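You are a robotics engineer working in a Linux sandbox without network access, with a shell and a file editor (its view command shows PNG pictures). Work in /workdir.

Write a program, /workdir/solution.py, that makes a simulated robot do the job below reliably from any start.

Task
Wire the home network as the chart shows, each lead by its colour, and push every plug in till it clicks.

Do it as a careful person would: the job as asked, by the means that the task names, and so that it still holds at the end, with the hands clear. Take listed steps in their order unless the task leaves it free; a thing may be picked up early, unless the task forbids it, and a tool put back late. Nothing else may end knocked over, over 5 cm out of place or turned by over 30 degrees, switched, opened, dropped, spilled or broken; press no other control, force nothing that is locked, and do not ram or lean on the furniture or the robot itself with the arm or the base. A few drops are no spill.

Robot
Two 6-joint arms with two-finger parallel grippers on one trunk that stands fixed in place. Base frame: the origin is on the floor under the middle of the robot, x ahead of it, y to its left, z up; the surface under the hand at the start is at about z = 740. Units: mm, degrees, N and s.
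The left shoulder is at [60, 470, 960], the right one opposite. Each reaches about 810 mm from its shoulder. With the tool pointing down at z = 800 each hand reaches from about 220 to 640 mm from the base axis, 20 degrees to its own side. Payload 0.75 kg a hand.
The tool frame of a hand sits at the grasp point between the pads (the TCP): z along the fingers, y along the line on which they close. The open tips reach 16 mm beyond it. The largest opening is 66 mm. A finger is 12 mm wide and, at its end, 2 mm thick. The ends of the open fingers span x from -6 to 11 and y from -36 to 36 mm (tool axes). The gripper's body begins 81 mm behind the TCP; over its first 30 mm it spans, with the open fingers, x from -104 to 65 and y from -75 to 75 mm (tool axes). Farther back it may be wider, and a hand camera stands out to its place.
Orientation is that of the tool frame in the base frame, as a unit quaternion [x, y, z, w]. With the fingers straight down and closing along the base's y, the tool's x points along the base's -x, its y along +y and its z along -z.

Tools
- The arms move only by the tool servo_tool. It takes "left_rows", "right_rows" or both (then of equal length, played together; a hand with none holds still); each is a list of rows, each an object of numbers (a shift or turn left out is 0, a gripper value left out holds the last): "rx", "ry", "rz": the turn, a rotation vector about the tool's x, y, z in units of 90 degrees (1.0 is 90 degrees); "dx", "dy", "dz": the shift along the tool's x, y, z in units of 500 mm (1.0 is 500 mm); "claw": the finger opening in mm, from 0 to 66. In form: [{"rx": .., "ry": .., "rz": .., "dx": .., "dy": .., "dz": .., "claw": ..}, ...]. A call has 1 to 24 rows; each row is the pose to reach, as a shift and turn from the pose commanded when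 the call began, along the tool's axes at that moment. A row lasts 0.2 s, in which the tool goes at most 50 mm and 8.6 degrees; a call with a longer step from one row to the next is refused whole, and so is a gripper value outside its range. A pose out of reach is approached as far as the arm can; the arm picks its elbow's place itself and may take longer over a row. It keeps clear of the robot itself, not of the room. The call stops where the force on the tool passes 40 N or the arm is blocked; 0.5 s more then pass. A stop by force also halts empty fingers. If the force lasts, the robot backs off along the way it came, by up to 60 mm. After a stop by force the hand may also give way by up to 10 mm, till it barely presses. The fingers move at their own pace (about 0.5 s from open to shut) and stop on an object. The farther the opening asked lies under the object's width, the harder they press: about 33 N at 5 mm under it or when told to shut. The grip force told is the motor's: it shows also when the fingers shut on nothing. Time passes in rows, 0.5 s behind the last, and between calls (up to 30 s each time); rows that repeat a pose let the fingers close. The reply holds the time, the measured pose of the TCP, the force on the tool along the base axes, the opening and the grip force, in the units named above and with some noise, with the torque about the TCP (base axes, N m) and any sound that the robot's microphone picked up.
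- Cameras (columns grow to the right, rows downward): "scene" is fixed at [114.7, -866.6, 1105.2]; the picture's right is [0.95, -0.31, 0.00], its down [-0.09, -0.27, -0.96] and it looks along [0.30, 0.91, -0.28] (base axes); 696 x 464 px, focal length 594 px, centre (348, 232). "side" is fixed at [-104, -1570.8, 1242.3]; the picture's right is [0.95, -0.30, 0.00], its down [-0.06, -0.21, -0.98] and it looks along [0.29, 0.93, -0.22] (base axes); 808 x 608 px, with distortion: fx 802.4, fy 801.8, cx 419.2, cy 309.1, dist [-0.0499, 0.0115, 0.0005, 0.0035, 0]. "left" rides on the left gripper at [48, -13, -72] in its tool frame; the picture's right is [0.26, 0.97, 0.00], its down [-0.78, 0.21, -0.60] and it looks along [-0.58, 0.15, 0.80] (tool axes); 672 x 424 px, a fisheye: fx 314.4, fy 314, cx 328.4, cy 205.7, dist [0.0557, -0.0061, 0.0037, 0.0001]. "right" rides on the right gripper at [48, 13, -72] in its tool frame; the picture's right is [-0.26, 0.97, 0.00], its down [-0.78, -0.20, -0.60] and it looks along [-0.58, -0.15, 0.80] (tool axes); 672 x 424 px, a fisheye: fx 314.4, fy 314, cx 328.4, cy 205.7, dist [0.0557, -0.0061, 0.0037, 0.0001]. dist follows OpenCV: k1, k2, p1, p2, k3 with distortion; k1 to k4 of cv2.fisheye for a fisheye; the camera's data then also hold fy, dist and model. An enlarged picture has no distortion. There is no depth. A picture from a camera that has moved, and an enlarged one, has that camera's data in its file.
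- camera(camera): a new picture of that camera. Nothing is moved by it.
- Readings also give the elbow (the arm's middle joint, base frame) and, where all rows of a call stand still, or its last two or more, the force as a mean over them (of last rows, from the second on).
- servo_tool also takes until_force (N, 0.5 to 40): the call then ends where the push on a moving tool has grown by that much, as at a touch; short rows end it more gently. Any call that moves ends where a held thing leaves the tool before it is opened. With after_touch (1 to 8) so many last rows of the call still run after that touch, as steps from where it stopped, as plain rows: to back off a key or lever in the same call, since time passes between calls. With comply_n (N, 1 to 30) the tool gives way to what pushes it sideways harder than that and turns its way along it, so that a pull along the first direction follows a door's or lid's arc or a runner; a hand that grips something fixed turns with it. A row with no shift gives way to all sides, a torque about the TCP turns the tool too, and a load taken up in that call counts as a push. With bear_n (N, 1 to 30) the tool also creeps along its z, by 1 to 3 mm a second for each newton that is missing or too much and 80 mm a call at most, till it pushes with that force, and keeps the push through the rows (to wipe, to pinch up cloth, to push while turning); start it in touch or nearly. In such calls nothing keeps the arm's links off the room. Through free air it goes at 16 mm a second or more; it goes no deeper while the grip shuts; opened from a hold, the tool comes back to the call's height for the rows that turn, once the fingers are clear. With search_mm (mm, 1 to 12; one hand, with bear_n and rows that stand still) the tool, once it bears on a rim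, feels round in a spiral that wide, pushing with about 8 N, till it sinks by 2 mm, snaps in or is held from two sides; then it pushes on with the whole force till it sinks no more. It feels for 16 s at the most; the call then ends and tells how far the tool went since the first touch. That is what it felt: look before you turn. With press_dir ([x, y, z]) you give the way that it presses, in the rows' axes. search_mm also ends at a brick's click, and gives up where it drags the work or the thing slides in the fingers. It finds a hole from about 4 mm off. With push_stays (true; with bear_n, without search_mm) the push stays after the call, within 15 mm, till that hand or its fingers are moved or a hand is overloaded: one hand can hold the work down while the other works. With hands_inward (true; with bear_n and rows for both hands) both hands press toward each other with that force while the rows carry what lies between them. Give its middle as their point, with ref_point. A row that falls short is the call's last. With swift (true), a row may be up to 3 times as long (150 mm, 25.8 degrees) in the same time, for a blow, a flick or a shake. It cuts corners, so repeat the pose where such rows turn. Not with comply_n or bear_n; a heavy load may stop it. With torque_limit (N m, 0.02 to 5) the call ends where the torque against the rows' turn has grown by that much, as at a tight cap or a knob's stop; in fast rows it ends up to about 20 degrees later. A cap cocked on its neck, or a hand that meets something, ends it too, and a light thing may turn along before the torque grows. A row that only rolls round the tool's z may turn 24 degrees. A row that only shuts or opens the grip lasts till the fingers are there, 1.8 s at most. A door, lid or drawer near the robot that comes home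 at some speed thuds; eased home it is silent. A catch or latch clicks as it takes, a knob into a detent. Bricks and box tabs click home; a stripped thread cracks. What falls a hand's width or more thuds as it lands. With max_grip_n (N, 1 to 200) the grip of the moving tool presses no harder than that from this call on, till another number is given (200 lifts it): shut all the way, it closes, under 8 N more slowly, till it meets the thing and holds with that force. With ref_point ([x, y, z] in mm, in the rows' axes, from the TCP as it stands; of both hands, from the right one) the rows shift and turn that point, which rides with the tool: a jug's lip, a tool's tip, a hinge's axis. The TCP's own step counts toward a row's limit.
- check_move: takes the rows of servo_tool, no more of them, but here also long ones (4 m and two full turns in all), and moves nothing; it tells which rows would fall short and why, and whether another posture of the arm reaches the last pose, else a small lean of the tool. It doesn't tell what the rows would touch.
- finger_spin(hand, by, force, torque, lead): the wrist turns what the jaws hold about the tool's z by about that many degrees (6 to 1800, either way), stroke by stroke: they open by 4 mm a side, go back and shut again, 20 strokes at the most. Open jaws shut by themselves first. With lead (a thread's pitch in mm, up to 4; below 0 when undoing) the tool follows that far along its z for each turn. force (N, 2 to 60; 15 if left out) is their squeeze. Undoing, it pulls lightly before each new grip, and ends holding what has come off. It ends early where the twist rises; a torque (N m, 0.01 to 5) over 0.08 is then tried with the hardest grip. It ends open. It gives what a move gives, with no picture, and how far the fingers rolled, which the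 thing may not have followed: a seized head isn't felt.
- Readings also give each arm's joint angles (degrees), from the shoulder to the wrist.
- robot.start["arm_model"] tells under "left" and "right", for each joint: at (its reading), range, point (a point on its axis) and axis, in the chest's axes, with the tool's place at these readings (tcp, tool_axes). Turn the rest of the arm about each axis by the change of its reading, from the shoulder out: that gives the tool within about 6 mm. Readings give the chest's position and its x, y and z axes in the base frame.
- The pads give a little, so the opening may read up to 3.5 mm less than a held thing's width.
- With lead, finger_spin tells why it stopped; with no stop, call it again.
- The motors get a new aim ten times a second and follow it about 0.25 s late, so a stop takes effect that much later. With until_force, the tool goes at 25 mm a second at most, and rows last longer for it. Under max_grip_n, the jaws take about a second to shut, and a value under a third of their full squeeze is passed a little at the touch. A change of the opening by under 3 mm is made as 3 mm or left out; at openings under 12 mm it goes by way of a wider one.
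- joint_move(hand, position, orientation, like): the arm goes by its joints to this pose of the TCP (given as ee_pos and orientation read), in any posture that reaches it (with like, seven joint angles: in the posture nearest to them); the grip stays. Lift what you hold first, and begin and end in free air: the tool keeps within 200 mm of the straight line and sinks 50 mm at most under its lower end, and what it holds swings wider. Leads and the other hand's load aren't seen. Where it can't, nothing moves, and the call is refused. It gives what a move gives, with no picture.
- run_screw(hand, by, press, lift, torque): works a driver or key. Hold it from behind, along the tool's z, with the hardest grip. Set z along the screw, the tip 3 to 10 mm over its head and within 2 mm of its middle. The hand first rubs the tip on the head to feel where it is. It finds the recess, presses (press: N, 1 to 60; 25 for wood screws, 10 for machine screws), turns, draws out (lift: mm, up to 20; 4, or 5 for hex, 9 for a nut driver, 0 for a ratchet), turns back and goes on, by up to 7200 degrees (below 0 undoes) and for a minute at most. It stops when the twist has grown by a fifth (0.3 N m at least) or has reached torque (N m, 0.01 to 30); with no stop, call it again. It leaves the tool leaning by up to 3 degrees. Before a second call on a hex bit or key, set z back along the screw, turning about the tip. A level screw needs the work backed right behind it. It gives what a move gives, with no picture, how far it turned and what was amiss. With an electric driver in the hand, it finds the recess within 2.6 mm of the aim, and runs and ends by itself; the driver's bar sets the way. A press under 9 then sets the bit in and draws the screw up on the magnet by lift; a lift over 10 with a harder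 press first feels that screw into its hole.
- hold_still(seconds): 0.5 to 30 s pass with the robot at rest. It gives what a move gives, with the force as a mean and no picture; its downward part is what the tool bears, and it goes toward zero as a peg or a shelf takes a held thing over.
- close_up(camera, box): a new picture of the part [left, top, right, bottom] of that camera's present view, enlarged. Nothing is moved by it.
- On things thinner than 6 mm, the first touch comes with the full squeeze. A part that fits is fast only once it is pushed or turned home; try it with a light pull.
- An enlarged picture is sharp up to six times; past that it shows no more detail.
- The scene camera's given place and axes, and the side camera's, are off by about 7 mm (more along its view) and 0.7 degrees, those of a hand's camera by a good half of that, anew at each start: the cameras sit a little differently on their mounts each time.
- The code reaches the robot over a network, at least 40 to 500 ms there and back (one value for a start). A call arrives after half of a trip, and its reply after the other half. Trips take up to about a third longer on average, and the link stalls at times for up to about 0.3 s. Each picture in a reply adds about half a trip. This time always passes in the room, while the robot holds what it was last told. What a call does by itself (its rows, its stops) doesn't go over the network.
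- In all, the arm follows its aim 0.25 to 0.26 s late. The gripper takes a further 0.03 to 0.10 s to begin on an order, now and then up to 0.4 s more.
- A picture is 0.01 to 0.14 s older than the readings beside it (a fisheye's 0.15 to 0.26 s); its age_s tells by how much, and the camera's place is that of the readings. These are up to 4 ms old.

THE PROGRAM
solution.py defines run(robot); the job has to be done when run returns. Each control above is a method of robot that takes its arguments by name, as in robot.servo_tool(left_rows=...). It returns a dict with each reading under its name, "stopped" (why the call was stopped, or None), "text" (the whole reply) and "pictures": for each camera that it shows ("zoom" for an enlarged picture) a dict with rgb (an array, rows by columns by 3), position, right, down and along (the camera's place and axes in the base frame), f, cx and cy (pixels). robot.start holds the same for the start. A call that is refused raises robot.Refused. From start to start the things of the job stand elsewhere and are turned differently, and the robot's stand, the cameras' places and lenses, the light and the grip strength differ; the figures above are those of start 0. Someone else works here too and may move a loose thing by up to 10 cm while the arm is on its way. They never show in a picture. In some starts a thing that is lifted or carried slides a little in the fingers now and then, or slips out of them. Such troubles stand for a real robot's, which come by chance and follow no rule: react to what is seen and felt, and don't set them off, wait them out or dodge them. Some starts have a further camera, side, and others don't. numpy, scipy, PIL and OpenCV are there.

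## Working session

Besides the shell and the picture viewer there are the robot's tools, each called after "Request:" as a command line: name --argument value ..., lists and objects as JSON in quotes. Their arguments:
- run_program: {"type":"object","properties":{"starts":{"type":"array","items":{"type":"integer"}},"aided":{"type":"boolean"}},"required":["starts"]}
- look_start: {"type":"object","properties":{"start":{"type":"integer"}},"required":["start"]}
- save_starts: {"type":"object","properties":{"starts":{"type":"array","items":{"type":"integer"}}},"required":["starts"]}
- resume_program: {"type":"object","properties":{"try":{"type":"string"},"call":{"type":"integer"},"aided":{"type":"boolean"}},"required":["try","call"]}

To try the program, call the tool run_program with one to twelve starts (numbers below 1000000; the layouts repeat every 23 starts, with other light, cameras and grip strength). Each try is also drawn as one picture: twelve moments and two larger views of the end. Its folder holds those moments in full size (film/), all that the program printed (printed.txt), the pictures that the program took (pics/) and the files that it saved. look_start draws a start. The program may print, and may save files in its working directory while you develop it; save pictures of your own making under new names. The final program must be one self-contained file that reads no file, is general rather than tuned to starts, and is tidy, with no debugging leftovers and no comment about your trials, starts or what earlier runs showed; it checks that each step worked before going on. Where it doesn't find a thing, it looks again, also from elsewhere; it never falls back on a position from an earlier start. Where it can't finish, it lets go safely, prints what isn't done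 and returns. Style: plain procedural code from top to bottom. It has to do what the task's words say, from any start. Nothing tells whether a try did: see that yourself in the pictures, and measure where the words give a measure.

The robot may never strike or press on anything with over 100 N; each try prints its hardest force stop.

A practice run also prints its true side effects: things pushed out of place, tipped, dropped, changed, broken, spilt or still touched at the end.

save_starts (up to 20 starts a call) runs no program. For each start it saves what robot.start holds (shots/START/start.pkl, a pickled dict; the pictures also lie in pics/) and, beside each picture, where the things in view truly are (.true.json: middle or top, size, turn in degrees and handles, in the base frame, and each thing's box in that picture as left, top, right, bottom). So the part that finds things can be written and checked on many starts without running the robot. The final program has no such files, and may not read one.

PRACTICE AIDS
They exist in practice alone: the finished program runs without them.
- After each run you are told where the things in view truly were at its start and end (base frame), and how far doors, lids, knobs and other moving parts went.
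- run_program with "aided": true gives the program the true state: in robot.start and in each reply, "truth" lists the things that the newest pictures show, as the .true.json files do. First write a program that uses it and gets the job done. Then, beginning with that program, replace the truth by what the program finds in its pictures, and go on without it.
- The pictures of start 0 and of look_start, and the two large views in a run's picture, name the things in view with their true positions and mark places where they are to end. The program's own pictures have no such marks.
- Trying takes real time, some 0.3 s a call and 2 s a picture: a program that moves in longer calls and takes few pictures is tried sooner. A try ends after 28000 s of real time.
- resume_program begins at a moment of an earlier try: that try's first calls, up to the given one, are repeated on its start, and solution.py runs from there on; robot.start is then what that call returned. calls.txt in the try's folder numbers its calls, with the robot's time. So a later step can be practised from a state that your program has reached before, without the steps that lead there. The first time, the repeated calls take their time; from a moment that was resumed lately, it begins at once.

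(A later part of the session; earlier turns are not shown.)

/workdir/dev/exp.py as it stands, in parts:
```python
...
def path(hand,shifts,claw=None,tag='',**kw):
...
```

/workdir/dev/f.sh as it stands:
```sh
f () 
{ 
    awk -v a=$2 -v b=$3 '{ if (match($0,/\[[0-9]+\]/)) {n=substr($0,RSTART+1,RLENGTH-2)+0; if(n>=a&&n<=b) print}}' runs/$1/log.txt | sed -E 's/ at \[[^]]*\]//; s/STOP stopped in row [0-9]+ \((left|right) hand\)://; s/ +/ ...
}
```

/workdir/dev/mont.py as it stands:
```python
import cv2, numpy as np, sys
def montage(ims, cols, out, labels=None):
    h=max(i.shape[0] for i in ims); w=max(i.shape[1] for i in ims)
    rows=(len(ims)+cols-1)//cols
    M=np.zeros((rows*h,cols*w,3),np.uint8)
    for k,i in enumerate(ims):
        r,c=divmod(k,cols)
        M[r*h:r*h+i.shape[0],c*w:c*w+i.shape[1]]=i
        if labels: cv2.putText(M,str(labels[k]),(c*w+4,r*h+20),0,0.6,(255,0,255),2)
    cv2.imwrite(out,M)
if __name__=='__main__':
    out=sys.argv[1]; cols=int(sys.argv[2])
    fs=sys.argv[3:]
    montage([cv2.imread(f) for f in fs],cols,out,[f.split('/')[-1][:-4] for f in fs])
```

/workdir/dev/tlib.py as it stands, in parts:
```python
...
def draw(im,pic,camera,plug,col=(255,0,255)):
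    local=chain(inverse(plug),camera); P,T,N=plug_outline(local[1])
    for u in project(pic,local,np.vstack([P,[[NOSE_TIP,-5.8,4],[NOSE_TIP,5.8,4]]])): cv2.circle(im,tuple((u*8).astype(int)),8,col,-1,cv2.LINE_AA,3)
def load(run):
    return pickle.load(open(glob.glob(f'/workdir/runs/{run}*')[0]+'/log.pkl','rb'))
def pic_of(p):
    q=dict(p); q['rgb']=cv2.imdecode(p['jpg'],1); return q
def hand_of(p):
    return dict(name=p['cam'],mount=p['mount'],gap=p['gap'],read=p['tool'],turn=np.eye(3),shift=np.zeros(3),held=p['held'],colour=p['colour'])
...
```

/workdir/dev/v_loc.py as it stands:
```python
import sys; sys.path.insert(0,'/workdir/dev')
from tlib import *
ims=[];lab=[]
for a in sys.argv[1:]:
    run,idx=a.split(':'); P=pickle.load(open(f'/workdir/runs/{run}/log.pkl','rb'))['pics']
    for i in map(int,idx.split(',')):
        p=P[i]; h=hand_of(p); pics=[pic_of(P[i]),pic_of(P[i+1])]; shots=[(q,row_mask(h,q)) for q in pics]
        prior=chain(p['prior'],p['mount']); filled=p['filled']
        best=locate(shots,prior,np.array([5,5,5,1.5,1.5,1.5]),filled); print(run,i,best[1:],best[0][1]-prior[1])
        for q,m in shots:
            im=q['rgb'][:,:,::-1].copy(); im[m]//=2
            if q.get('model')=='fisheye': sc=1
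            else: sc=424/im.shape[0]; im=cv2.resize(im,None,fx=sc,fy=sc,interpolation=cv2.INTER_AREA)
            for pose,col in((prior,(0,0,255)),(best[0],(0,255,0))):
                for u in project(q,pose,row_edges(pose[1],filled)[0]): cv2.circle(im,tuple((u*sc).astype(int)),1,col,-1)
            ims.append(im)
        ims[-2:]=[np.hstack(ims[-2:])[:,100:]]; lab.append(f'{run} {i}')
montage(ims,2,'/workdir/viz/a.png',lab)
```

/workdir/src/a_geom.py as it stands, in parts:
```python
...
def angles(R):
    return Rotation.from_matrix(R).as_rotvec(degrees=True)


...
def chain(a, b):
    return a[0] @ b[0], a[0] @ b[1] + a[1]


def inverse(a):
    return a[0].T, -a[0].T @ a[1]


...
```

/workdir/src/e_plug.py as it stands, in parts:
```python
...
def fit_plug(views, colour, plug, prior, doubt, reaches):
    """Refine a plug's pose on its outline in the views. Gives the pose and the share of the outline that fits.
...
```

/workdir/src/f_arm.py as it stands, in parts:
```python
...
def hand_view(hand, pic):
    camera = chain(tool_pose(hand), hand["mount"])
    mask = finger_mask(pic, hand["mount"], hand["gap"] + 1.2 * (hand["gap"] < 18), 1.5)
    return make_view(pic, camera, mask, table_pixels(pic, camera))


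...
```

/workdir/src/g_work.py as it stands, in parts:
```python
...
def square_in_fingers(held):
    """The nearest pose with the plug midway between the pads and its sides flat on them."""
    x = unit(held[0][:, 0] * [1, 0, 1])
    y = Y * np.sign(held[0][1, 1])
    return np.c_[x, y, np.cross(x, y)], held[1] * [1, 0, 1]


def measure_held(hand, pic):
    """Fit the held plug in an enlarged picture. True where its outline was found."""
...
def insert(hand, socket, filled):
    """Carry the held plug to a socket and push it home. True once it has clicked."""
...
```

```bash
cd /workdir && python3 - <<'EOF'
import re,glob,numpy as np
for f in sorted(glob.glob('runs/016*/log.txt')):
    E=[]
    for l in open(f):
        m=re.search(r'\[(\d+)\]\s+plug (\w+) \w+@\[([^\]]*)\] h(\S+) .*TRUE \[([^\]]*)\]',l)
        if m: E.append((int(m[1]),m[2],np.array(m[3].split(),float),np.array(m[5].split(),float)))
    e=np.array([np.linalg.norm((a[2]-a[3])[:2]) for a in E])
    print(f,len(E),np.percentile(e,[50,90]).round(1),(e>8).sum(),(e>15).sum())
EOF
grep -h "look pic" runs/016_start9/log.txt | sed -n 1,40p | cut -c1-120
```

```text
runs/016_start1/log.txt 100 [1.2 2.4] 8 0
runs/016_start11/log.txt 104 [1.7 2.8] 0 0
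runs/016_start19/log.txt 156 [1.4 5. ] 9 1
runs/016_start20/log.txt 102 [1.1 1.7] 0 0
runs/016_start8/log.txt 174 [1.7 6.9] 15 3
runs/016_start9/log.txt 89 [ 1.8 24.8] 32 27
[4] look pic 0 right True (193, 0.92) [-530.   -41.9 -745.1] [ 2.   2.8 -2.7]
[7] look pic 1 left True (235, 0.9) [-524.5  -20.5 -747.5] [-0.6  2.3  3.8]
 [12] look pic 3 right False (35, 0.42) [-530.   -41.9 -745.1] [ 2.   2.8 -2.7]
 [14] look pic 4 right True (119, 0.81) [-531.1  -31.8 -739.9] [ 3.8  1.9 -1.6]
 [16] look pic 5 right True (133, 0.96) [-532.9  -34.6 -742. ] [ 2.7  2.9 -1.1]
 [18] look pic 6 left True (62, 0.71) [-529.   -33.4 -745.3] [-3.4  2.7  1.5]
 [20] look pic 7 left True (101, 0.9) [-531.2  -32.  -742.6] [-2.7  2.7  1.4]
 [22] look pic 8 left True (136, 0.96) [-530.   -27.4 -744.8] [-1.4  3.1  1.2]
   [28] look pic 9 left True (132, 0.92) [-519.8  -19.6 -742.6] [-1.1  2.5  4.3]
  [41] look pic 13 left True (127, 0.94) [-521.1  -20.1 -742.1] [-1.3  2.6  4.5]
  [45] look pic 15 left True (95, 0.91) [-519.9  -19.1 -741.7] [-1.3  2.4  4.7]
 [58] look pic 17 right False (45, 0.51) [-532.9  -34.6 -742. ] [ 2.7  2.9 -1.1]
 [60] look pic 18 right True (131, 0.89) [-531.8  -30.7 -738.6] [ 3.5  1.9 -1.6]
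 [62] look pic 19 right True (138, 0.97) [-532.4  -33.5 -741.8] [ 2.5  2.8 -1.2]
 [64] look pic 20 left False (35, 0.62) [-519.9  -19.1 -741.7] [-1.3  2.4  4.7]
 [67] look pic 21 left True (95, 0.96) [-527.7  -31.2 -738. ] [-3.   3.5  1.5]
 [69] look pic 22 left True (122, 0.94) [-527.6  -27.3 -739.7] [-1.6  3.9  1.4]
  [74] look pic 23 left True (197, 0.97) [-522.1  -21.3 -742.6] [-1.9  3.1  3.9]
   [80] look pic 25 left True (79, 0.84) [-521.8  -20.5 -740.6] [-1.3  2.8  4.7]
  [94] look pic 29 left True (65, 0.9) [-522.   -21.8 -741.4] [-1.6  2.6  4.5]
  [98] look pic 31 left True (30, 0.83) [-522.3  -21.8 -741.4] [-1.8  2.6  4.4]
 [113] look pic 33 right False (46, 0.53) [-532.4  -33.5 -741.8] [ 2.5  2.8 -1.2]
 [115] look pic 34 right True (130, 0.88) [-531.4  -30.1 -738.7] [ 3.4  1.9 -1.5]
 [117] look pic 35 right True (138, 0.99) [-532.5  -32.8 -741.7] [ 2.5  2.9 -1.1]
 [119] look pic 36 left False (28, 0.58) [-522.3  -21.8 -741.4] [-1.8  2.6  4.4]
 [121] look pic 37 left True (89, 0.97) [-528.1  -31.2 -739.2] [-2.9  3.5  1.5]
 [123] look pic 38 left True (128, 0.98) [-527.4  -27.6 -740.5] [-1.5  3.7  1.3]
  [128] look pic 39 left True (180, 0.97) [-522.5  -21.7 -742.5] [-2.   2.9  3.9]
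   [133] look pic 41 right True (129, 0.98) [-526.4  -43.6 -742.7] [ 2.3  2.8 -3.5]
  [146] look pic 45 right True (230, 0.93) [-524.9  -43.1 -742.7] [ 2.5  3.  -2.7]
  [150] look pic 47 right True (176, 0.92) [-525.   -43.4 -742.8] [ 2.7  3.  -2.7]
 [163] look pic 49 right False (46, 0.48) [-525.   -43.4 -742.8] [ 2.7  3.  -2.7]
 [165] look pic 50 right False (83, 0.6) [-525.   -43.4 -742.8] [ 2.7  3.  -2.7]
 [167] look pic 51 right True (110, 0.89) [-530.2  -37.4 -739.8] [ 3.2  3.5 -1. ]
 [169] look pic 52 left False (26, 0.58) [-522.5  -21.7 -742.5] [-2.   2.9  3.9]
 [171] look pic 53 left True (74, 0.81) [-526.8  -29.9 -739.9] [-3.   3.4  1.3]
 [173] look pic 54 left True (106, 0.95) [-527.6  -26.6 -740.3] [-1.6  3.7  1.2]
  [178] look pic 55 right True (280, 0.89) [-525.9  -43.9 -744.3] [ 2.7  3.  -2.3]
   [183] look pic 57 left True (130, 0.97) [-518.   -21.8 -741.6] [-1.1  3.4  3.8]
  [197] look pic 61 left True (97, 0.89) [-519.9  -20.5 -742.5] [-1.1  3.2  4. ]
```

```bash
cd /workdir && cat > dev/t_moves.py <<'EOF'
"""For each move: true poses of the lead's two plugs before and after, and how far other plugs moved."""
import re,glob,sys,pickle,numpy as np
def steps(run):
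    D=pickle.load(open(run+'/log.pkl','rb')); O=D['O']; P=D['pics']; S=[]; idx=[]
    for l in open(run+'/log.txt'):
        m=re.search(r'look pic (\d+)',l)
        if m: idx.append(int(m[1]))
        if '] stock' in l:
            T={}
            for i in idx[-6:]:
                for t in P[i]['truth'] or []:
                    if t['name'].endswith(' plug'):
                        c=np.r_[np.array(t['centre'])-O,(t['yaw']+270)%360-180]; L=T.setdefault(t['name'][:-5],[])
                        if all(np.linalg.norm(c[:2]-d[:2])>6 for d in L): L.append(c)
            S.append(dict(T=T,n=int(re.search(r'\[(\d+)\]',l)[1]),put=None,ok=None,grip=None))
        elif S and '> pick_up' in l:
            m=re.search(r'pick_up (\w+) (\w+)@\[([^\]]*)\]',l); S[-1]['grip']=(m[1],m[2],np.array(m[3].split(),float))
        elif S and '> put_down' in l:
            m=re.search(r'<\[([^\]]*)\] \[([^\]]*)\]',l); S[-1]['put']=np.r_[np.array(m[1].split(),float)[:2],float(m[2].split()[2])]
        elif S and '> insert' in l: S[-1]['sock']=int(l.split()[4])
        elif S and '< move_plug' in l: S[-1]['ok']='True' in l
    return S
F=lambda c:'(%4d,%4d,h%4d)'%(c[0],c[1],c[-1])
Y=(240,180,75,25,-25,-75,-180,-285,-385)
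for run in [r for a in sys.argv[2:] for r in sorted(glob.glob(f'/workdir/runs/{a}*'))]:
    S=steps(run)
    for a,b in zip(S,S[1:]):
        if not a['ok'] or a['grip'][1]=='white': continue
        c=a['grip'][1]; A,B=a['T'].get(c,[]),b['T'].get(c,[])
        if len(A)!=2 or len(B)!=2: continue
        A=sorted(A,key=lambda p:np.linalg.norm(p[:2]-a['grip'][2][:2]))
        goal=a['put'] if a['put'] is not None else np.array([-12,Y[a['sock']],0])
        B=min((B,B[::-1]),key=lambda B:np.linalg.norm(B[0][:2]-goal[:2])+np.linalg.norm(B[1][:2]-A[1][:2]))
        e=np.linalg.norm(B[0][:2]-goal[:2]); d=np.linalg.norm(B[1][:2]-A[1][:2])
        oth=[k[0]+'%d'%m for k,L in a['T'].items() if k!=c and len(b['T'].get(k,[]))==len(L) for p in L for m in [min(np.linalg.norm(p[:2]-q[:2]) for q in b['T'][k])] if m>12]
        if eval(sys.argv[1]): print(run[-2:],a['n'],c[0],F(A[0]),'>',F(goal),'got',F(B[0]) if e>6 else 'h%4d'%B[0][3],'| mate',F(A[1]),'>',F(B[1]) if d>6 else 'h%4d'%B[1][3],'d(%d,%d)'%tuple(goal[:2]-A[1][:2]),*oth)
EOF
python3 dev/t_moves.py "e>10 or d>15" 016 014_start2 014_start7 | sed -E 's/ +/ /g; s/\( /(/g; s/, /,/g; s/h /h/g'; python3 dev/t_moves.py "True" 016 014_start2 014_start7 | wc -l
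```

```text
t1 61 b (-108,-395,h-50) > (-12,-180,h0) got h0 | mate (-85,-103,h34) > (-76,-87,h5) d(73,-77)
t1 113 r (-115,-240,h-13) > (-12,-385,h0) got h0 | mate (-91,-137,h-16) > (-87,-160,h45) d(79,-248)
11 328 r (-113,-28,h56) > (-85,-220,h0) got h-2 | mate (-56,-327,h-25) > (-54,-286,h10) d(-29,107)
19 26 b (-166,-303,h28) > (-60,-160,h24) got h23 | mate (-114,-400,h28) > (-99,-402,h-41) d(54,240)
19 378 b (-99,-402,h-41) > (-85,-240,h0) got h11 | mate (-57,-163,h24) > (-62,-199,h-8) d(-28,-77)
19 510 b (-60,-200,h9) > (-160,-100,h30) got h40 | mate (-62,-359,h-7) > (-74,-336,h-19) d(-98,259) r12
19 550 b (-74,-336,h-19) > (-12,-180,h0) got h0 | mate (-158,-98,h40) > (-159,-69,h47) d(146,-82)
19 776 b (-57,-144,h23) > (-160,-100,h8) got (-141,-85,h41) | mate (-12,-180,h2) > h2 d(-148,80)
19 1052 b (-141,-85,h41) > (-160,-100,h8) got (-143,-85,h43) | mate (-12,-180,h2) > h2 d(-148,80)
19 1092 b (-143,-85,h43) > (-160,-120,h6) got (-138,-100,h42) | mate (-12,-181,h2) > h2 d(-148,61)
19 1132 b (-138,-100,h42) > (-160,-140,h4) got (-137,-108,h43) | mate (-12,-181,h2) > h2 d(-148,41)
19 1452 g (-79,109,h15) > (-12,-25,h0) got h0 | mate (-110,-80,h-15) > (-82,-115,h-12) d(98,55)
t8 249 y (-93,-249,h-43) > (-60,-300,h-36) got (-72,-284,h-51) | mate (-54,7,h19) > h18 d(-6,-307)
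t8 406 y (-58,6,h10) > (-12,180,h0) got h0 | mate (-83,-121,h0) > (-89,-95,h-48) d(71,301)
t8 504 b (-103,-215,h-21) > (-60,-220,h0) got h-23 | mate (-154,-286,h-5) > (-134,-312,h-22) d(94,66)
t8 634 b (-57,-238,h-30) > (-135,-100,h20) got (-95,-96,h31) | mate (-142,-320,h-32) > (-81,-388,h-36) d(7,220)
t8 672 b (-95,-96,h31) > (-160,-120,h33) got (-98,-109,h30) | mate (-81,-388,h-36) > (-71,-395,h-34) d(-79,268)
t8 786 g (-107,54,h8) > (-12,-25,h0) got h0 | mate (-160,-102,h-13) > (-140,-132,h-26) d(148,77)
t8 908 g (-140,-132,h-26) > (-160,-80,h-5) got (-148,-102,h-47) | mate (-12,-25,h0) > h0 d(-148,-55)
t8 1001 b (-97,-106,h26) > (-160,-260,h7) got (-127,-253,h-2) | mate (-107,-404,h-47) > h-44 d(-53,144)
t8 1039 b (-106,-405,h-44) > (-135,-340,h0) got (-127,-357,h-33) | mate (-127,-253,h-2) > (-129,-247,h-18) d(-8,-87)
t8 1092 b (-127,-357,h-33) > (-160,-320,h0) got (-147,-353,h-47) | mate (-129,-247,h-18) > (-101,-192,h81) d(-31,-73)
t8 1131 b (-147,-353,h-47) > (-160,-300,h0) got (-144,-334,h-43) | mate (-101,-192,h81) > h71 d(-59,-108)
t8 1341 b (-49,-201,h-90) > (-160,-260,h-17) got (-154,-263,h-134) | mate (-130,-46,h-103) > (-114,-65,h-127) d(-30,-214)
t8 1621 g (-28,-106,h5) > (-135,-120,h15) got (-71,-163,h-81) | mate (-13,-286,h1) > h1 d(-122,166) b40 b14
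t9 566 g (-62,-213,h-25) > (-160,-160,h-14) got (-150,-175,h-40) | mate (-12,-25,h-2) > h-1 d(-148,-135)
t9 613 b (-187,-280,h-40) > (-160,-320,h-21) got (-158,-330,h-33) | mate (-125,-91,h-8) > (-123,-98,h16) d(-35,-229)
t9 720 b (-158,-329,h-36) > (-160,-40,h38) got (-150,-40,h46) | mate (-107,-130,h9) > (-126,-125,h-28) d(-53,90)
t9 781 b (-126,-125,h-28) > (-12,-180,h0) got h0 | mate (-150,-40,h46) > (-143,-104,h117) d(138,-140)
t9 845 b (-143,-104,h117) > (-160,0,h21) got (-130,-67,h91) | mate (-12,-180,h0) > h0 d(-148,180)
t9 895 b (-130,-67,h91) > (-135,0,h18) got (-99,-127,h69) | mate (-12,-180,h0) > h0 d(-123,180)
t9 982 b (-89,-91,h74) > (-160,0,h21) got (-39,-153,h24) | mate (-12,-180,h0) > h0 d(-148,180)
t9 1023 b (-39,-153,h24) > (-160,0,h21) got (-52,-142,h35) | mate (-12,-180,h0) > h0 d(-148,180)
t9 1070 b (-52,-142,h35) > (-160,0,h21) got (-47,-142,h30) | mate (-12,-180,h0) > h-1 d(-148,180)
t9 1147 b (-47,-142,h30) > (-160,0,h21) got (-87,-120,h51) | mate (-12,-180,h-1) > h-1 d(-148,180)
125
```

```bash
cd /workdir && source dev/f.sh; f 016_start8 1455 1506 175 | sed -E 's/\{.bear_n.: ([0-9]+), .comply_n.: 3\}/B\1/; s/\{.bear_n.: 10, .search_mm.: 3\}/SEARCH/'
```

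```text
 [1455] . r d [-32.3 100.9 -9.8] nose [ -46. -173.3 76.2] [ 1.3 -0.7 0.4] F [0. 1.4 0.9] gap 13.8 
 [1456] . r d [ 1.2 -6.3 -14.8] nose [ -43. -180.3 62.6] [ 1.3 -0.9 0.4] F [1. 1.1 0.1] gap 13.8 
 [1458] look pic 404 right True (138, 0.91) [-522.7 -93.7 -742.8] [ 0.1 1. -1.9]
 [1458] held True <[ -63.1 -183.8 60.6] [ 2. -1.4 -0.1]> TRUE [ -64. -184. 60.] h146.0 t91
 [1458] < fit_to_insert True
 [1459] . r d [ 25.5 3. -28.4] nose [ -17.6 -181.8 30.7] [-0.6 0.4 0.1] F [-1.8 -2.4 1.5] gap 13.8 
 [1460] . r d [4.5 1.7 2.1] nose [ -13.6 -180.7 30.8] [-0.6 0.4 0.1] F [-2.4 -2.3 0.9] gap 13.8 
 [1461] . r d [0.5 0.6 2. ] nose [ -12.2 -179.3 33.3] [-0.6 0.4 -0. ] F [-3.1 -2.1 0.7] gap 13.8 
 [1463] look pic 406 right True (78, 0.83) [-522.6 -93.9 -742.8] [ 0.2 1.1 -1.8]
 [1463] held True <[ -36.3 -179.4 33.5] [-0.4 0.3 -0.1]> TRUE [ -37. -179. 33.] h-36.0 t90
 [1463] < fit_to_insert True
 [1464] . r d [ 5.7 -0.4 -0.2] nose [ -6.7 -178.8 34. ] [-0.5 0.3 0. ] F [-2. -2. 1.7] gap 13.8 
 [1465] . r d [ 3.4 -0.9 -0.6] nose [ -4.3 -180.6 33.9] [-0.5 0.3 0. ] F [-3.3 -3.8 0.4] gap 13.8 
 [1466] . r d [ 1.7 0.4 -0.5] nose [ -2.6 -179.6 31.4] [-0.5 0.3 0. ] F [-3.2 -3.2 1.2] gap 13.8 
 [1467] . r d [ 0.1 -0.3 1. ] nose [ -2.1 -179.8 33.4] [-0.5 0.3 0. ] F [-3.1 -2.5 0.9] gap 13.8 
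 [1467] > push_home right False
 [1468] . r d [0. 0. 0.] nose [ 0. -175.2 29.8] [-0.2 0.9 -0.1] F [-12. -7.6 4.2] gap 13.8 B8 
 [1468] < push_home False
 [1468] > unload right
 [1469] . r d [-7.3 2.9 0.6] nose [ -0.1 -175.1 29.9] [ 0. 0.9 -0.3] F [-4.2 -1.9 -0.3] gap 13.8 
 [1469] < unload None
 [1470] . r d [-22. -0. 0.] nose [ -18.6 -180. 20.9] [-1. 0.9 -0.2] F [ 2.1 3.3 -2.3] gap 13.8 
 [1471] . r d [ 5.1 -0.6 11.7] nose [ -15.6 -177.3 45.3] [ 0.6 -0.4 0.1] F [-2.5 -2.3 0.5] gap 13.8 
 [1472] . r d [ 2.7 -2.5 -12.1] nose [ -16.2 -175.7 33.4] [ 0.6 -0.3 0.7] F [-4.4 -2.2 1. ] gap 13.8 
 [1473] . r d [ 3.3 -3.9 -0.2] nose [ -8.3 -183.7 34.3] [ 0.6 -0.4 0.2] F [-2.2 -3.2 1.6] gap 13.8 
 [1474] . r d [-4.6 3.9 -1.1] nose [ -12.6 -181.8 33.1] [ 0.6 -0.5 0.2] F [-1.8 -2.8 0.6] gap 13.8 
 [1476] look pic 408 right True (75, 0.84) [-522.6 -94. -742.7] [ 0.2 1.1 -1.9]
 [1476] held True <[ -36.6 -181.9 33. ] [ 0.6 -0.6 0.1]> TRUE [ -37. -182. 33.] h145.0 t90
 [1476] < fit_to_insert True
 [1477] . r d [ 6. 1.3 -0.2] nose [ -7. -178.9 33. ] [ 0.6 -0.6 -0.1] F [-1.7 -2.4 2.1] gap 13.8 
 [1478] . r d [ 3.6 -0.8 0. ] nose [ -3.2 -179.2 32.8] [ 0.6 -0.4 0.1] F [-2.1 -2.5 0.8] gap 13.8 
 [1479] . r d [ 0.6 -0.6 0.1] nose [ -2.9 -180.5 33.5] [ 0.6 -0.4 0.1] F [-3.1 -2.8 1.6] gap 13.8 
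 [1480] . r d [ 0.3 0.3 -0.3] nose [ -3.2 -180. 32.9] [ 0.6 -0.4 0.1] F [-2.7 -3.4 1. ] gap 13.8 
 [1480] > push_home right True
 [1481] . r d [0. 0. 0.] nose [ -0.1 -174.4 32.2] [-0.1 0.7 1.9] F [-11.2 -1.4 -1.4] gap 13.8 SEARCH ['the right tool went since the first touch: [0.3,
 [1482] . r d [0. 0. 0.] nose [ -0.2 -173.8 31.8] [0.6 0.4 1.9] F [-9.9 1.5 1. ] gap 13.8 B8 
 [1482] < push_home False
 [1482] > unload right
 [1483] . r d [-16. 16. -0.1] nose [ 0. -177. 33.6] [ 0.1 -0. 0.7] F [-2.9 -1.8 -0.1] gap 13.8 
 [1483] < unload None
 [1484] . r d [-22. 0.2 0. ] nose [ -18.9 -178.7 29.2] [ 0.1 -0. 0.1] F [ 1.8 2.2 -3.1] gap 13.8 
 [1485] . r d [ 5.8 -1.3 3.9] nose [ -15.4 -178.8 45.1] [ 0.5 -0.6 -0.1] F [-2.5 -2.4 1.1] gap 13.8 
 [1486] . r d [ 2.6 -1.2 -11.8] nose [ -12. -179.9 31.8] [ 0.4 -0.6 -0.3] F [-1.5 -2.5 2.2] gap 13.8 
 [1488] look pic 410 right True (80, 0.85) [-522.6 -94. -742.6] [ 0.3 1.2 -1.8]
 [1488] held True <[ -36.2 -179.8 31.7] [ 0.6 -0.9 -0.5]> TRUE [ -36. -180. 32.] h116.0 t91
 [1488] < fit_to_insert True
 [1489] . r d [ 5.6 -0. 0.5] nose [ -6.8 -179.6 34.1] [ 0.6 -0.9 -0.2] F [-3.2 -2.9 1.4] gap 13.8 
 [1490] . r d [ 3.5 -0.3 -0.7] nose [ -4.6 -179.5 32.4] [ 0.6 -0.8 -0.2] F [-2.9 -2.7 1. ] gap 13.8 
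 [1491] . r d [ 1.9 -0.3 0.4] nose [ -2.3 -179.9 33.3] [ 0.6 -0.8 -0.2] F [-2.7 -2.8 1.5] gap 13.8 
 [1491] > push_home right True
 [1492] . r d [0. 0. 0.] nose [ -0.1 -172.8 30.3] [0.5 0.5 2.4] F [-13.3 -3. -1.2] gap 13.8 SEARCH ['the right tool went since the first touch: [0.3, 1
 [1493] . r d [0. 0. 0.] nose [ -0.2 -172.8 30.4] [0.7 0.5 1.9] F [-8.9 0.5 -2.5] gap 13.8 B8 
 [1493] < push_home False
 [1493] > unload right
 [1494] . r d [-13.4 12.9 -0.7] nose [ -0.1 -176.4 32.8] [ 0.1 -0.2 0.8] F [-5.1 -1.6 -0.9] gap 13.8 
 [1494] < unload None
 [1495] . r d [-22. 0.4 0. ] nose [ -12.8 -182.5 27.7] [-0.1 -0.2 -0.2] F [ 1.9 3.2 -1.8] gap 13.8 
 [1496] . r d [-0.2 2.2 5.5] nose [ -14.2 -178.9 46.3] [ 0.7 -0.7 0.1] F [-2.6 -2.1 1.1] gap 13.8 
 [1497] . r d [ 1.3 -0.9 -12.9] nose [ -12.6 -180.5 33. ] [ 0.7 -0.7 -0.1] F [-2.2 -3.2 1.7] gap 13.8 
 [1499] look pic 412 right True (76, 0.84) [-522.5 -94. -742.4] [ 0.3 1.2 -1.9]
 [1499] held True <[ -36.7 -180.5 32.9] [ 0.6 -1.2 -0.1]> TRUE [ -37. -181. 33.] h113.0 t91
 [1499] < fit_to_insert True
 [1500] . r d [ 6. 0.4 -0.2] nose [ -7.3 -179.4 33.7] [ 0.7 -1.2 0.1] F [-2.5 -2.9 1.6] gap 13.8 
 [1501] . r d [ 3.9 -0.4 -0.4] nose [ -3.9 -179.7 32.6] [ 0.7 -1.2 0.1] F [-2.7 -3.5 1.8] gap 13.8 
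 [1501] > push_home right True
 [1502] . r d [0. 0. 0.] nose [ -0.4 -175.4 29.7] [-0.1 -0.4 2.5] F [-11.8 -2.5 0.4] gap 13.8 SEARCH ['the right tool went since the first touch: [0.1,
 [1503] . r d [0. 0. 0.] nose [ -0.5 -175.3 29.7] [ 0.9 -0.7 1.9] F [-5.2 3.6 -1.4] gap 13.8 B8 
 [1503] < push_home False
 [1503] > unload right
 [1504] . r d [-11.9 13.3 -0.4] nose [ -0.1 -180.1 31. ] [ 0.4 -1.2 0.5] F [-2. 0.7 -1.5] gap 13.8 
 [1504] < unload None
 [1505] . r d [-22. 0.5 0.1] nose [ -15.3 -186.5 25.8] [ 0.1 -1. -0.8] F [ 2.3 3.3 -2.6] gap 13.8 
 [1505] < insert False
 [1505] > put_down right <[ -60. -180. 7.5] [0. 0. 0.]> 36.88
 [1506] . r d [-20.5 5.7 8.5] nose [ -36.5 -178.5 32.7] [-0.1 -0.3 0.5] F [ 2.6 3. -1.2] gap 13.8 
```

```bash
cd /workdir && source dev/f.sh; g(){ echo "== $1 $2"; f $1 $2 $3 230 | grep -E "held|push_home [TF]|bear_n|STOP|insert" | sed -E 's/\{.bear_n.: ([0-9]+), .comply_n.: 3\}/B\1/; s/\{.bear_n.: 10, .search_mm.: 3\}/SEARCH/; s/\. . d \[0. 0. 0.\] //; s/the (left|right) tool went since the first touch//' | grep -v fit_to | cut -c1-150; }; g 016_start11 825 920; g 016_start19 615 662; g 016_start19 1500 1521; g 016_start19 1560 1616
```

```text
== 016_start11 825
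 [827] nose [ 8.3 -382.6 26.6] [-1.8 1.7 0.2] F [-16.6 -4.6 5.1] gap 13.7 SEARCH [': [4.9, 0.6, -3.3]'] 
 [828] nose [ 8.3 -382.4 26.9] [-1.2 1.4 0.4] F [-9.8 -2.2 -0.2] gap 13.7 B8 
 [829] nose [ 8.5 -382.3 26.6] [-1.3 1.6 0.5] F [-12.1 -1.3 1.2] gap 13.7 B13 
 [830] nose [ 8.7 -382.3 26.1] [-1.4 2.2 0.9] F [-19. -4.6 4.2] gap 14.0 B18 
 [831] nose [ 9.6 -382.2 25.3] [-1.3 2.9 1.1] F [-24.7 -5.8 4.4] gap 14.0 B24 
 [832] nose [ 10.2 -382.1 24.5] [-1.2 3.9 1.7] F [-28.3 -5.1 2.9] gap 14.0 B30 
 [833] nose [ 10.4 -382. 24.1] [-1.2 4.5 1.9] F [-33.3 -6.4 2.6] gap 14.0 B30 
 [833] < push_home False
 [843] held True <[ -37.7 -385.5 32.6] [0.9 6.1 0.5]> TRUE [ -41. -388. 26.] h1.0 t119
 [847] nose [ 9.8 -382.2 27.5] [-1.2 1. 0.2] F [-8.5 -3.1 8.3] gap 13.7 SEARCH it sank and bears again, or is held from two sides; the commanded pose 
 [848] nose [ 9.8 -382.2 27.6] [-1.1 1.1 0.2] F [-10.9 -4.5 8.8] gap 13.7 B8 
 [849] nose [ 9.9 -382.2 27.3] [-1. 1.9 0.3] F [-15. -4.6 6.8] gap 13.7 B13 
 [850] nose [ 10. -382. 26.9] [-1.2 2.7 0.7] F [-18.6 -4.1 5.7] gap 14.0 B18 
 [851] nose [ 11. -381.6 25.9] [-1.3 3.7 1.4] F [-23.4 -4.9 4.2] gap 14.0 B24 
 [852] nose [ 12.1 -381.8 24.6] [-1.4 4.8 1.8] F [-29.2 -5.2 4.9] gap 14.0 B30 
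 [853] nose [ 12.3 -381.6 24.3] [-1.4 5.2 2.1] F [-32.5 -6. 3. ] gap 14.0 B30 
 [853] < push_home False
 [862] held True <[ -44.4 -386. 32.6] [ 0.3 -0.7 0.1]> TRUE [ -50. -390. 26.] h0.0 t119
 [867] nose [ 12.3 -381.6 27.5] [-0.9 1.8 1. ] F [-9.6 -1.5 -2.2] gap 13.7 SEARCH [': [1.4, -0.1, -0.9]'] 
 [868] nose [ 12.2 -381.6 27.6] [-0.9 1.8 1. ] F [-8.6 -1.5 -5.1] gap 13.7 B8 
 [869] nose [ 12.5 -381.5 27.3] [-0.9 2. 1. ] F [-19.5 -5.5 2.2] gap 13.7 B13 
 [870] nose [ 12.5 -381.5 27.4] [-0.9 2. 1. ] F [-21.1 -6.3 1.3] gap 13.7 B18 
 [871] nose [ 13.5 -381.3 26.6] [-1.3 2.3 1.3] F [-25.7 -5.1 4.6] gap 14.0 B24 
 [872] nose [ 15.1 -380.8 25. ] [-1.4 3.4 2. ] F [-29.8 -5.5 4.8] gap 14.0 B30 
 [873] nose [ 15.9 -380.9 24.2] [-1.5 3.8 2.5] F [-32.4 -6.3 4.7] gap 14.0 B30 
 [873] < push_home False
 [878] < insert False
 [914] held True <[ -65.9 -349.5 34.3] [ -2.8 -9.9 -20.5]> TRUE [ -67. -349. 34.] h-21.0 t102
 [914] > insert right 8 [0,7,1,2,4,5,6,3]
 [918] held True <[ -64.2 -379.1 64.9] [ 1.3 -2.3 0.2]> TRUE [ -65. -379. 65.] h0.0 t92
 [918] < insert False
== 016_start19 615
 [615] held True <[ -74.1 -385.9 57.1] [ 1.1 1.3 -0.4]> TRUE [ -81. -380. 54.] h0.0 t87
 [619] held True <[ -35.5 -383.8 33.8] [ 0.4 -1. -0. ]> TRUE [ -42. -378. 31.] h1.0 t89
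 [623] held True <[ -43.2 -385.3 33.7] [ 0.1 -0.1 0.1]> TRUE [ -50. -379. 31.] h1.0 t88
 [627] nose [ 7.1 -386.3 29.6] [-0.2 3. 0.4] F [-16.1 0.2 -2.4] gap 13.8 SEARCH [': [0.9, -0.9, 1.0]'] 
 [628] nose [ 7.1 -386.2 29.3] [-0.4 2.7 0.4] F [-10.7 2.1 1.1] gap 13.8 B8 
 [629] nose [ 7.1 -386.2 29.5] [-0.7 3.2 0.5] F [-19.7 -0.8 0.6] gap 13.8 B13 
 [630] nose [ 7.1 -386.3 29.4] [-0.8 3.4 0.3] F [-22.8 -1.6 4.1] gap 13.8 B18 
 [631] nose [ 7.2 -386.3 29.1] [-0.8 4.2 0.4] F [-23.1 -1.3 2.5] gap 13.8 B24 
 [632] nose [ 7.6 -386.4 27.9] [-1.1 5.7 0.6] F [-32.4 -3. 3.5] gap 13.8 B30 
 [633] nose [ 7.6 -386.4 27.8] [-1.2 6.4 0.6] F [-35.3 -2.4 -0.5] gap 13.8 B30 
 [633] < push_home False
 [643] held True <[ -37.6 -385.7 34.7] [-0.2 -4.8 -0.5]> TRUE [ -44. -379. 32.] h0.0 t94
 [647] nose [ 7.1 -384.7 29.5] [-1.4 3. 0.5] F [-10.5 1.7 -2.7] gap 13.8 SEARCH [': [0.6, -1.2, 0.9]'] 
 [648] nose [ 7.4 -384.8 29.8] [-0.7 3.2 0.3] F [-14.3 -0.3 -1.1] gap 13.8 B8 
 [649] nose [ 7.3 -384.7 30.3] [-0.8 3.7 0.4] F [-18.4 -1. -2.2] gap 13.8 B13 
 [650] nose [ 7.5 -384.7 30.3] [-0.9 4. 0.2] F [-23.4 -3.4 0.3] gap 13.8 B18 
 [651] nose [ 7.6 -384.8 30. ] [-0.9 4.8 0.3] F [-26. -2.5 3.2] gap 13.8 B24 
 [652] nose [ 7.4 -384.8 29.7] [-1.2 6. 0.6] F [-32.9 -3.6 1. ] gap 13.8 B30 
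 [653] nose [ 7.4 -384.8 29.7] [-1.3 6.6 0.8] F [-35.9 -3.1 -0.2] gap 13.8 B30 
 [653] < push_home False
 [661] held True <[ -44. -383.8 32.1] [ 0.3 -3.9 -0.1]> TRUE [ -51. -377. 30.] h1.0 t93
 [661] < insert False
== 016_start19 1500
 [1518] held False <[ -95.2 -113.4 29.1] [ -0.6 1.1 -12.1]> TRUE [ -73. -109. 23.] h3.0 t81
 [1518] > insert right 7 [1,2,5,0,6,8,3,4]
 [1520] < insert False
== 016_start19 1560
 [1561] held True <[ -35.8 -284.1 31.6] [ 0.6 -0.7 0.2]> TRUE [ -31. -278. 35.] h0.0 t92
 [1564] held True <[ -44.6 -285.6 33.1] [-0.4 -0.3 -0.1]> TRUE [ -40. -280. 37.] h0.0 t92
 [1574] nose [ -3.4 -283.2 33.1] [0.6 1.4 1.4] F [-15.8 -0.5 3.4] gap 13.8 SEARCH [': [0.3, -0.3, -0.5]'] 
 [1575] nose [ -3.2 -286.1 32.7] [-0.5 1.8 1.6] F [-16.9 -1.9 -3.1] gap 13.8 B8 
 [1575] < push_home False
 [1581] held True <[ -37.9 -283.6 33.4] [ 0.3 0.2 -0.1]> TRUE [ -33. -278. 37.] h0.0 t91
 [1591] nose [ -3.5 -282.7 31.7] [0.2 2.3 1.3] F [-8. 1.8 -0.9] gap 13.8 SEARCH [': [0.3, 0.4, -0.2]'] 
 [1592] nose [ -3.4 -282.6 31.8] [-0.1 2.4 1.4] F [-12.1 -0.1 -3.9] gap 13.8 B8 
 [1592] < push_home False
 [1600] held True <[ -44.4 -284.2 34.9] [ 0.3 -2.2 0. ]> TRUE [ -40. -278. 39.] h0.0 t94
 [1611] nose [ -2.9 -283.8 33.2] [0.7 1.7 1.1] F [-13.9 -0.4 2.6] gap 13.8 SEARCH [': [0.4, -0.2, -0.8]'] 
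 [1612] nose [ -3. -284.2 33.3] [-0.5 2.1 1.7] F [-12.8 -1.1 -0.4] gap 13.8 B8 
 [1612] < push_home False
 [1615] < insert False
```

```bash
cd /workdir && source dev/f.sh; f 016_start19 605 663 | grep "look pic"; f 016_start19 1550 1601 | grep "look pic"; f 016_start11 795 865 170 | grep -E "look pic|held"
```

```text
 [615] look pic 167 right False (23, 0.53) [-517.6 -43.1 -739.3] [-3.5 -0.4 1.3]
 [619] look pic 169 right False (23, 0.45) [-517.6 -43.1 -739.3] [-3.5 -0.4 1.3]
 [623] look pic 171 right False (20, 0.39) [-517.6 -43.1 -739.3] [-3.5 -0.4 1.3]
 [643] look pic 173 right False (18, 0.34) [-517.6 -43.1 -739.3] [-3.5 -0.4 1.3]
 [661] look pic 175 right False (17, 0.35) [-517.6 -43.1 -739.3] [-3.5 -0.4 1.3]
 [1557] look pic 411 right False (33, 0.57) [-518.5 -43.2 -739.4] [-3.2 -0.2 1. ]
 [1561] look pic 413 right False (19, 0.46) [-518.5 -43.2 -739.4] [-3.2 -0.2 1. ]
 [1564] look pic 415 right False (21, 0.49) [-518.5 -43.2 -739.4] [-3.2 -0.2 1. ]
 [1581] look pic 417 right False (24, 0.57) [-518.5 -43.2 -739.4] [-3.2 -0.2 1. ]
 [1600] look pic 419 right False (23, 0.55) [-518.5 -43.2 -739.4] [-3.2 -0.2 1. ]
 [796] look pic 218 left True (70, 0.99) [-525.2 -132.7 -738.4] [ 0.4 -0.5 2.5]
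 [801] look pic 219 right True (57, 0.83) [-525.1 -137.7 -740.6] [ 1. 0.3 -2. ]
 [812] held True <[ -62.5 -315.3 25. ] [ -1.5 0.7 -46.6]> TRUE [ -63. -315. 25.] h-47.0 t90
 [816] look pic 223 right True (36, 0.72) [-523.2 -136.8 -738.2] [ 1. -0.2 -2.5]
 [816] held True <[ -65.4 -380.9 70. ] [ 1.3 18.7 -1.7]> TRUE [ -67. -382. 64.] h-1.0 t111
 [821] look pic 225 right False (24, 0.6) [-523.2 -136.8 -738.2] [ 1. -0.2 -2.5]
 [821] held True <[ -37.8 -385.1 33.8] [ 0.5 -1.2 0.3]> TRUE [ -38. -388. 27.] h1.0 t130
 [824] look pic 227 right False (21, 0.51) [-523.2 -136.8 -738.2] [ 1. -0.2 -2.5]
 [824] held True <[ -43.6 -386.6 32.3] [ 0.2 -0.3 -0.2]> TRUE [ -43. -389. 26.] h1.0 t129
 [843] look pic 229 right False (28, 0.74) [-523.2 -136.8 -738.2] [ 1. -0.2 -2.5]
 [843] held True <[ -37.7 -385.5 32.6] [0.9 6.1 0.5]> TRUE [ -41. -388. 26.] h1.0 t119
 [847] . r d [0. 0. 0.] nose [ 9.8 -382.2 27.5] [-1.2 1. 0.2] F [-8.5 -3.1 8.3] gap 13.7 {'bear_n': 10, 'search_mm': 3} it sank and bears again, or is held from two sides
 [862] look pic 231 right False (24, 0.6) [-523.2 -136.8 -738.2] [ 1. -0.2 -2.5]
 [862] held True <[ -44.4 -386. 32.6] [ 0.3 -0.7 0.1]> TRUE [ -50. -390. 26.] h0.0 t119
```

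```bash
cd /workdir && python3 dev/v_loc.py 016_start19:167,169,411,413 016_start11:225,231
```

```text
016_start19 167 (23, 0.5348837209302325) [-1.65  3.69 -2.26]
016_start19 169 (25, 0.49019607843137253) [-3.77  0.32 -2.36]
016_start19 411 (33, 0.5689655172413793) [0.33 1.27 4.58]
016_start19 413 (23, 0.6764705882352942) [-0.98  0.58  4.14]
016_start11 225 (28, 0.7) [-0.87 -0.5  -0.78]
016_start11 231 (28, 0.8235294117647058) [-1.98 -0.44 -1.54]
```

View /workdir/viz/a.png

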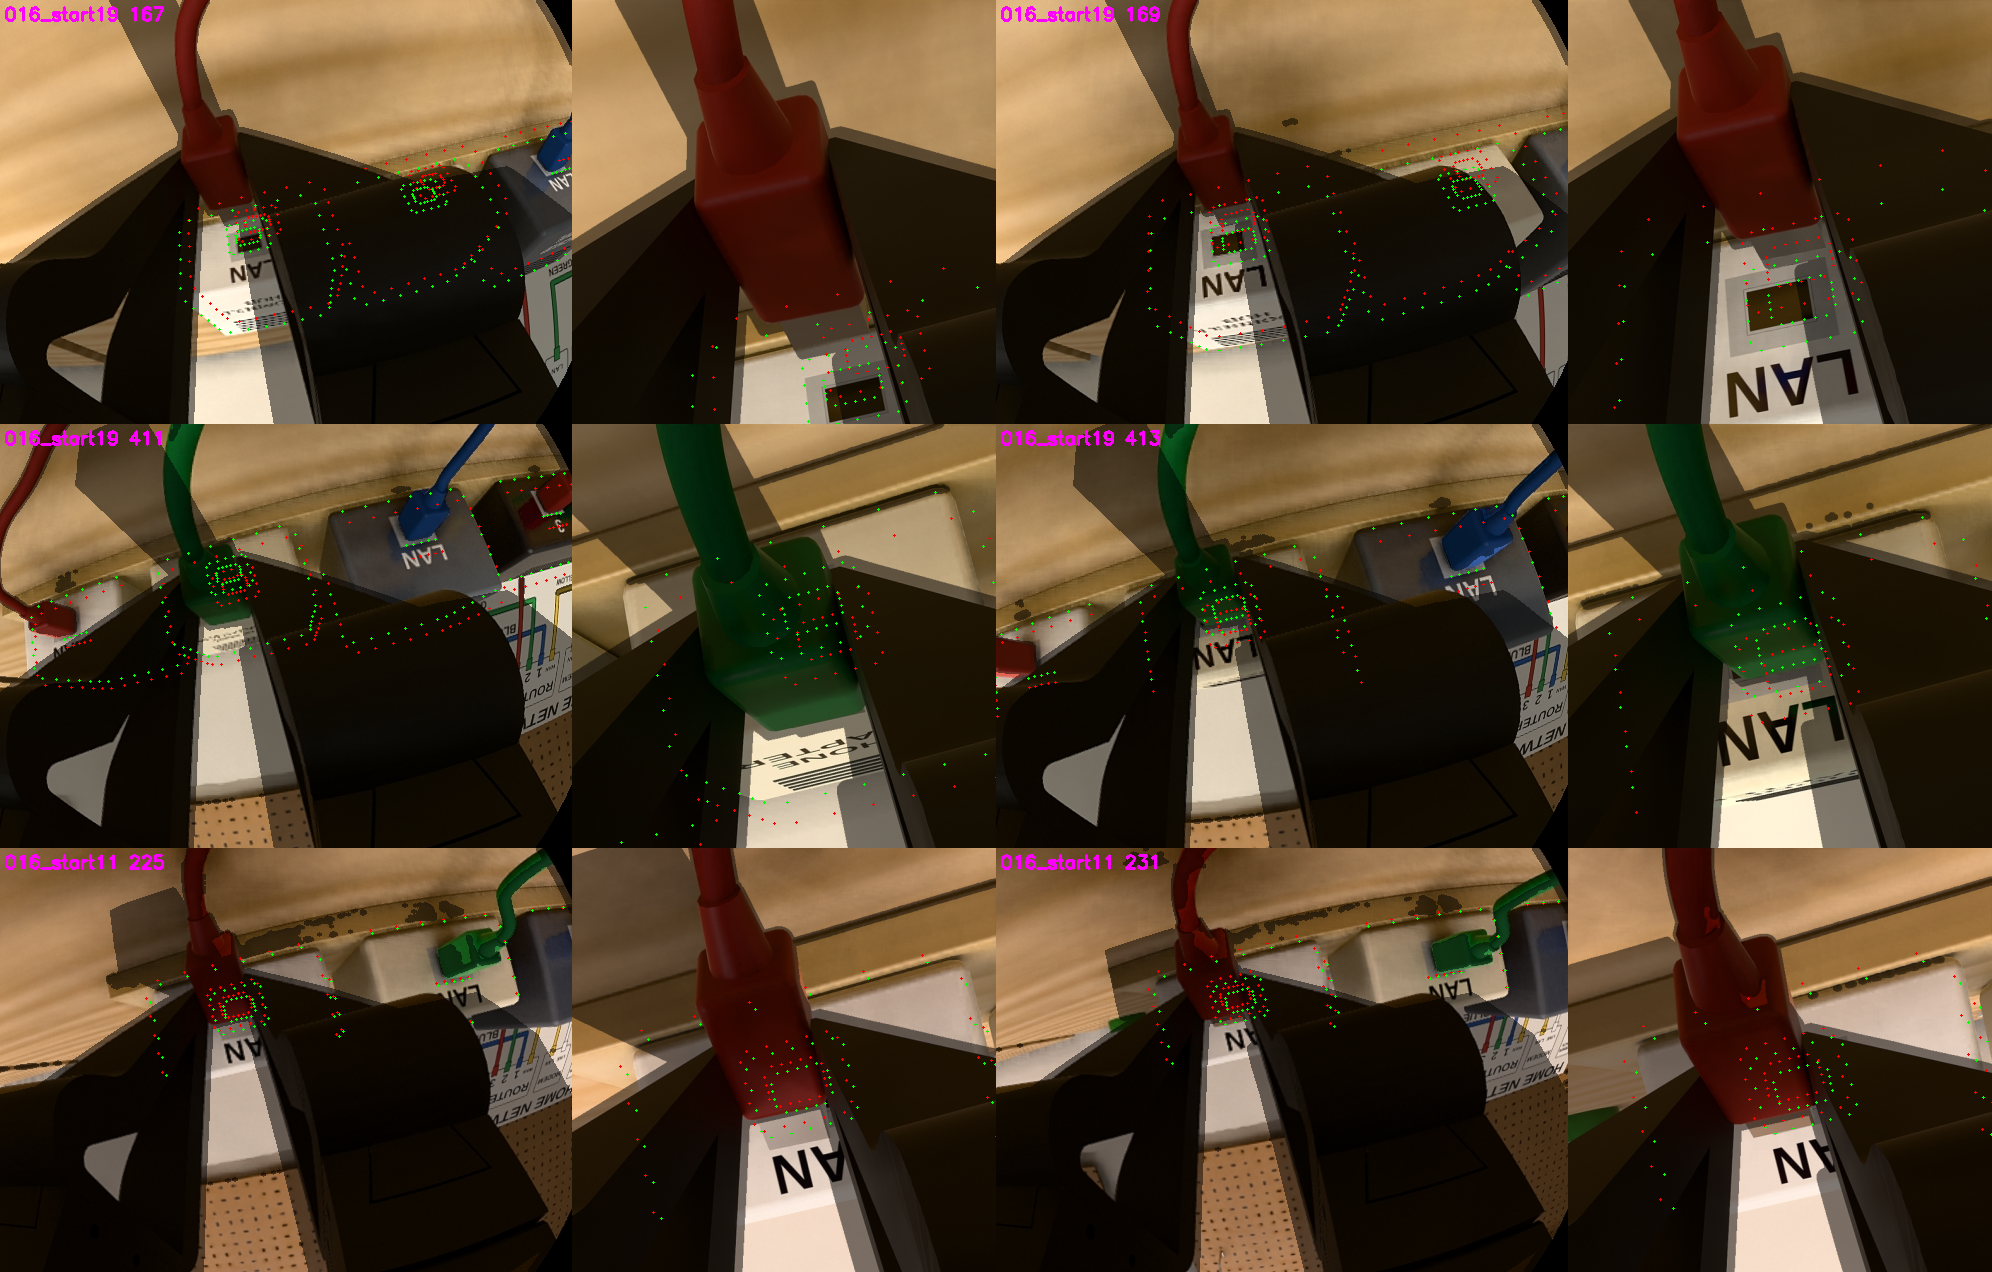

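```bash
cd /workdir && python3 - <<'EOF'
import re,glob,numpy as np
for f in sorted(glob.glob('runs/01[46]*/log.txt')):
    out=[];n=0;ins=False
    for l in open(f):
        if '> insert' in l: ins=True;first=True;n+=1
        if '< insert' in l: ins=False
        m=re.search(r'\[(\d+)\] held (\w+) <\[([^\]]*)\] \[([^\]]*)\]> TRUE \[([^\]]*)\] h(\S+) t(\d+)',l)
        if m and ins and first:
            first=False; a=np.array(m[4].split(),float); t=int(m[7])-90
            if abs(t)>5 or abs(a[1])>5: out.append(f"@{m[1]} {m[2][0]} fit{a[1]:.0f} true{t} h{m[6]}")
    print(f[5:17],n,'; '.join(out))
EOF
```

```text
014_start1/l 10 @672 T fit21 true-1 h179.0; @926 T fit15 true-18 h53.0
014_start2/l 11 @341 T fit-26 true26 h1.0
014_start7/l 9 
016_start1/l 9 
016_start11/ 11 @154 T fit-8 true2 h-1.0; @816 T fit19 true21 h-1.0
016_start19/ 13 @299 T fit-9 true0 h1.0
016_start20/ 9 
016_start8/l 11 
016_start9/l 8 
```

```bash
cd /workdir && cat > dev/v_held.py <<'EOF'
import sys; sys.path.insert(0,'/workdir/dev')
from tlib import *
ims=[];lab=[]
for a in sys.argv[1:]:
    run,idx=a.split(':'); P=pickle.load(open(f'/workdir/runs/{run}/log.pkl','rb'))['pics']
    for n in idx.split(','):
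        p=[p for p in P if p['tag']==n][0]; h=hand_of(p); pic=pic_of(p); before=h['held']
        view=dict(hand_view(h,pic),camera=h['mount']); pr=square_in_fingers(before)
        s0=fit_plug([view],h['colour'],pr,pr,np.array([1.5,0.3,1.5,1,4,1]),(2,1,.6,.6))
        ok=measure_held(h,pic); d=chain(inverse(before),h['held']); print(run,n,'first',round(s0[1],2),angles(chain(inverse(before),s0[0])[0]),'final',ok,d[1],angles(d[0]))
        im=pic['rgb'][:,:,::-1].copy(); im=np.clip(im*1.5,0,255).astype(np.uint8); im[view['mask']]//=2
        draw(im,pic,h['mount'],before,(0,255,255)); draw(im,pic,h['mount'],h['held'])
        ims.append(cv2.resize(im,(450,450),interpolation=cv2.INTER_AREA)); lab.append(f'{run} {n}')
montage(ims,4,'/workdir/viz/a.png',lab)
EOF
python3 dev/v_held.py 016_start11:154,812,816,821 016_start19:299 014_start1:672,926 014_start2:341
```

```text
016_start11 154 first 0.62 [ 0.23 -0.2  -0.27] final True [-0.72 -0.17  3.43] [ 0.2  -6.69 -0.12]
016_start11 812 first 0.76 [-0.3  -0.4   0.73] final True [-0.3  -0.18  1.08] [-0.3  -0.4   0.73]
016_start11 816 first 0.26 [ 0.08  0.36 -0.55] final True [-1.15  0.06 -0.11] [ 0.39 19.43 -1.03]
016_start11 821 first 0.74 [-0.05 -0.6  -0.01] final True [-0.31 -0.01 -0.01] [-0.05 -0.6  -0.01]
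016_start19 299 first 0.67 [0.05 0.05 0.03] final True [-0.48 -0.11  3.42] [ 0.08 -8.62 -0.03]
014_start1 672 first 0.42 [-0.08  0.02 -0.26] final True [ 2.45 -0.1   2.45] [ 0.24 21.42 -0.5 ]
014_start1 926 first 0.79 [-0.04 -0.63  0.25] final True [0.45 0.06 0.15] [-0.04 -0.63  0.25]
014_start2 341 first 0.64 [-0.18  2.61  1.06] final True [ 0.16 -0.07 -4.32] [  0.18 -25.21   0.9 ]
```

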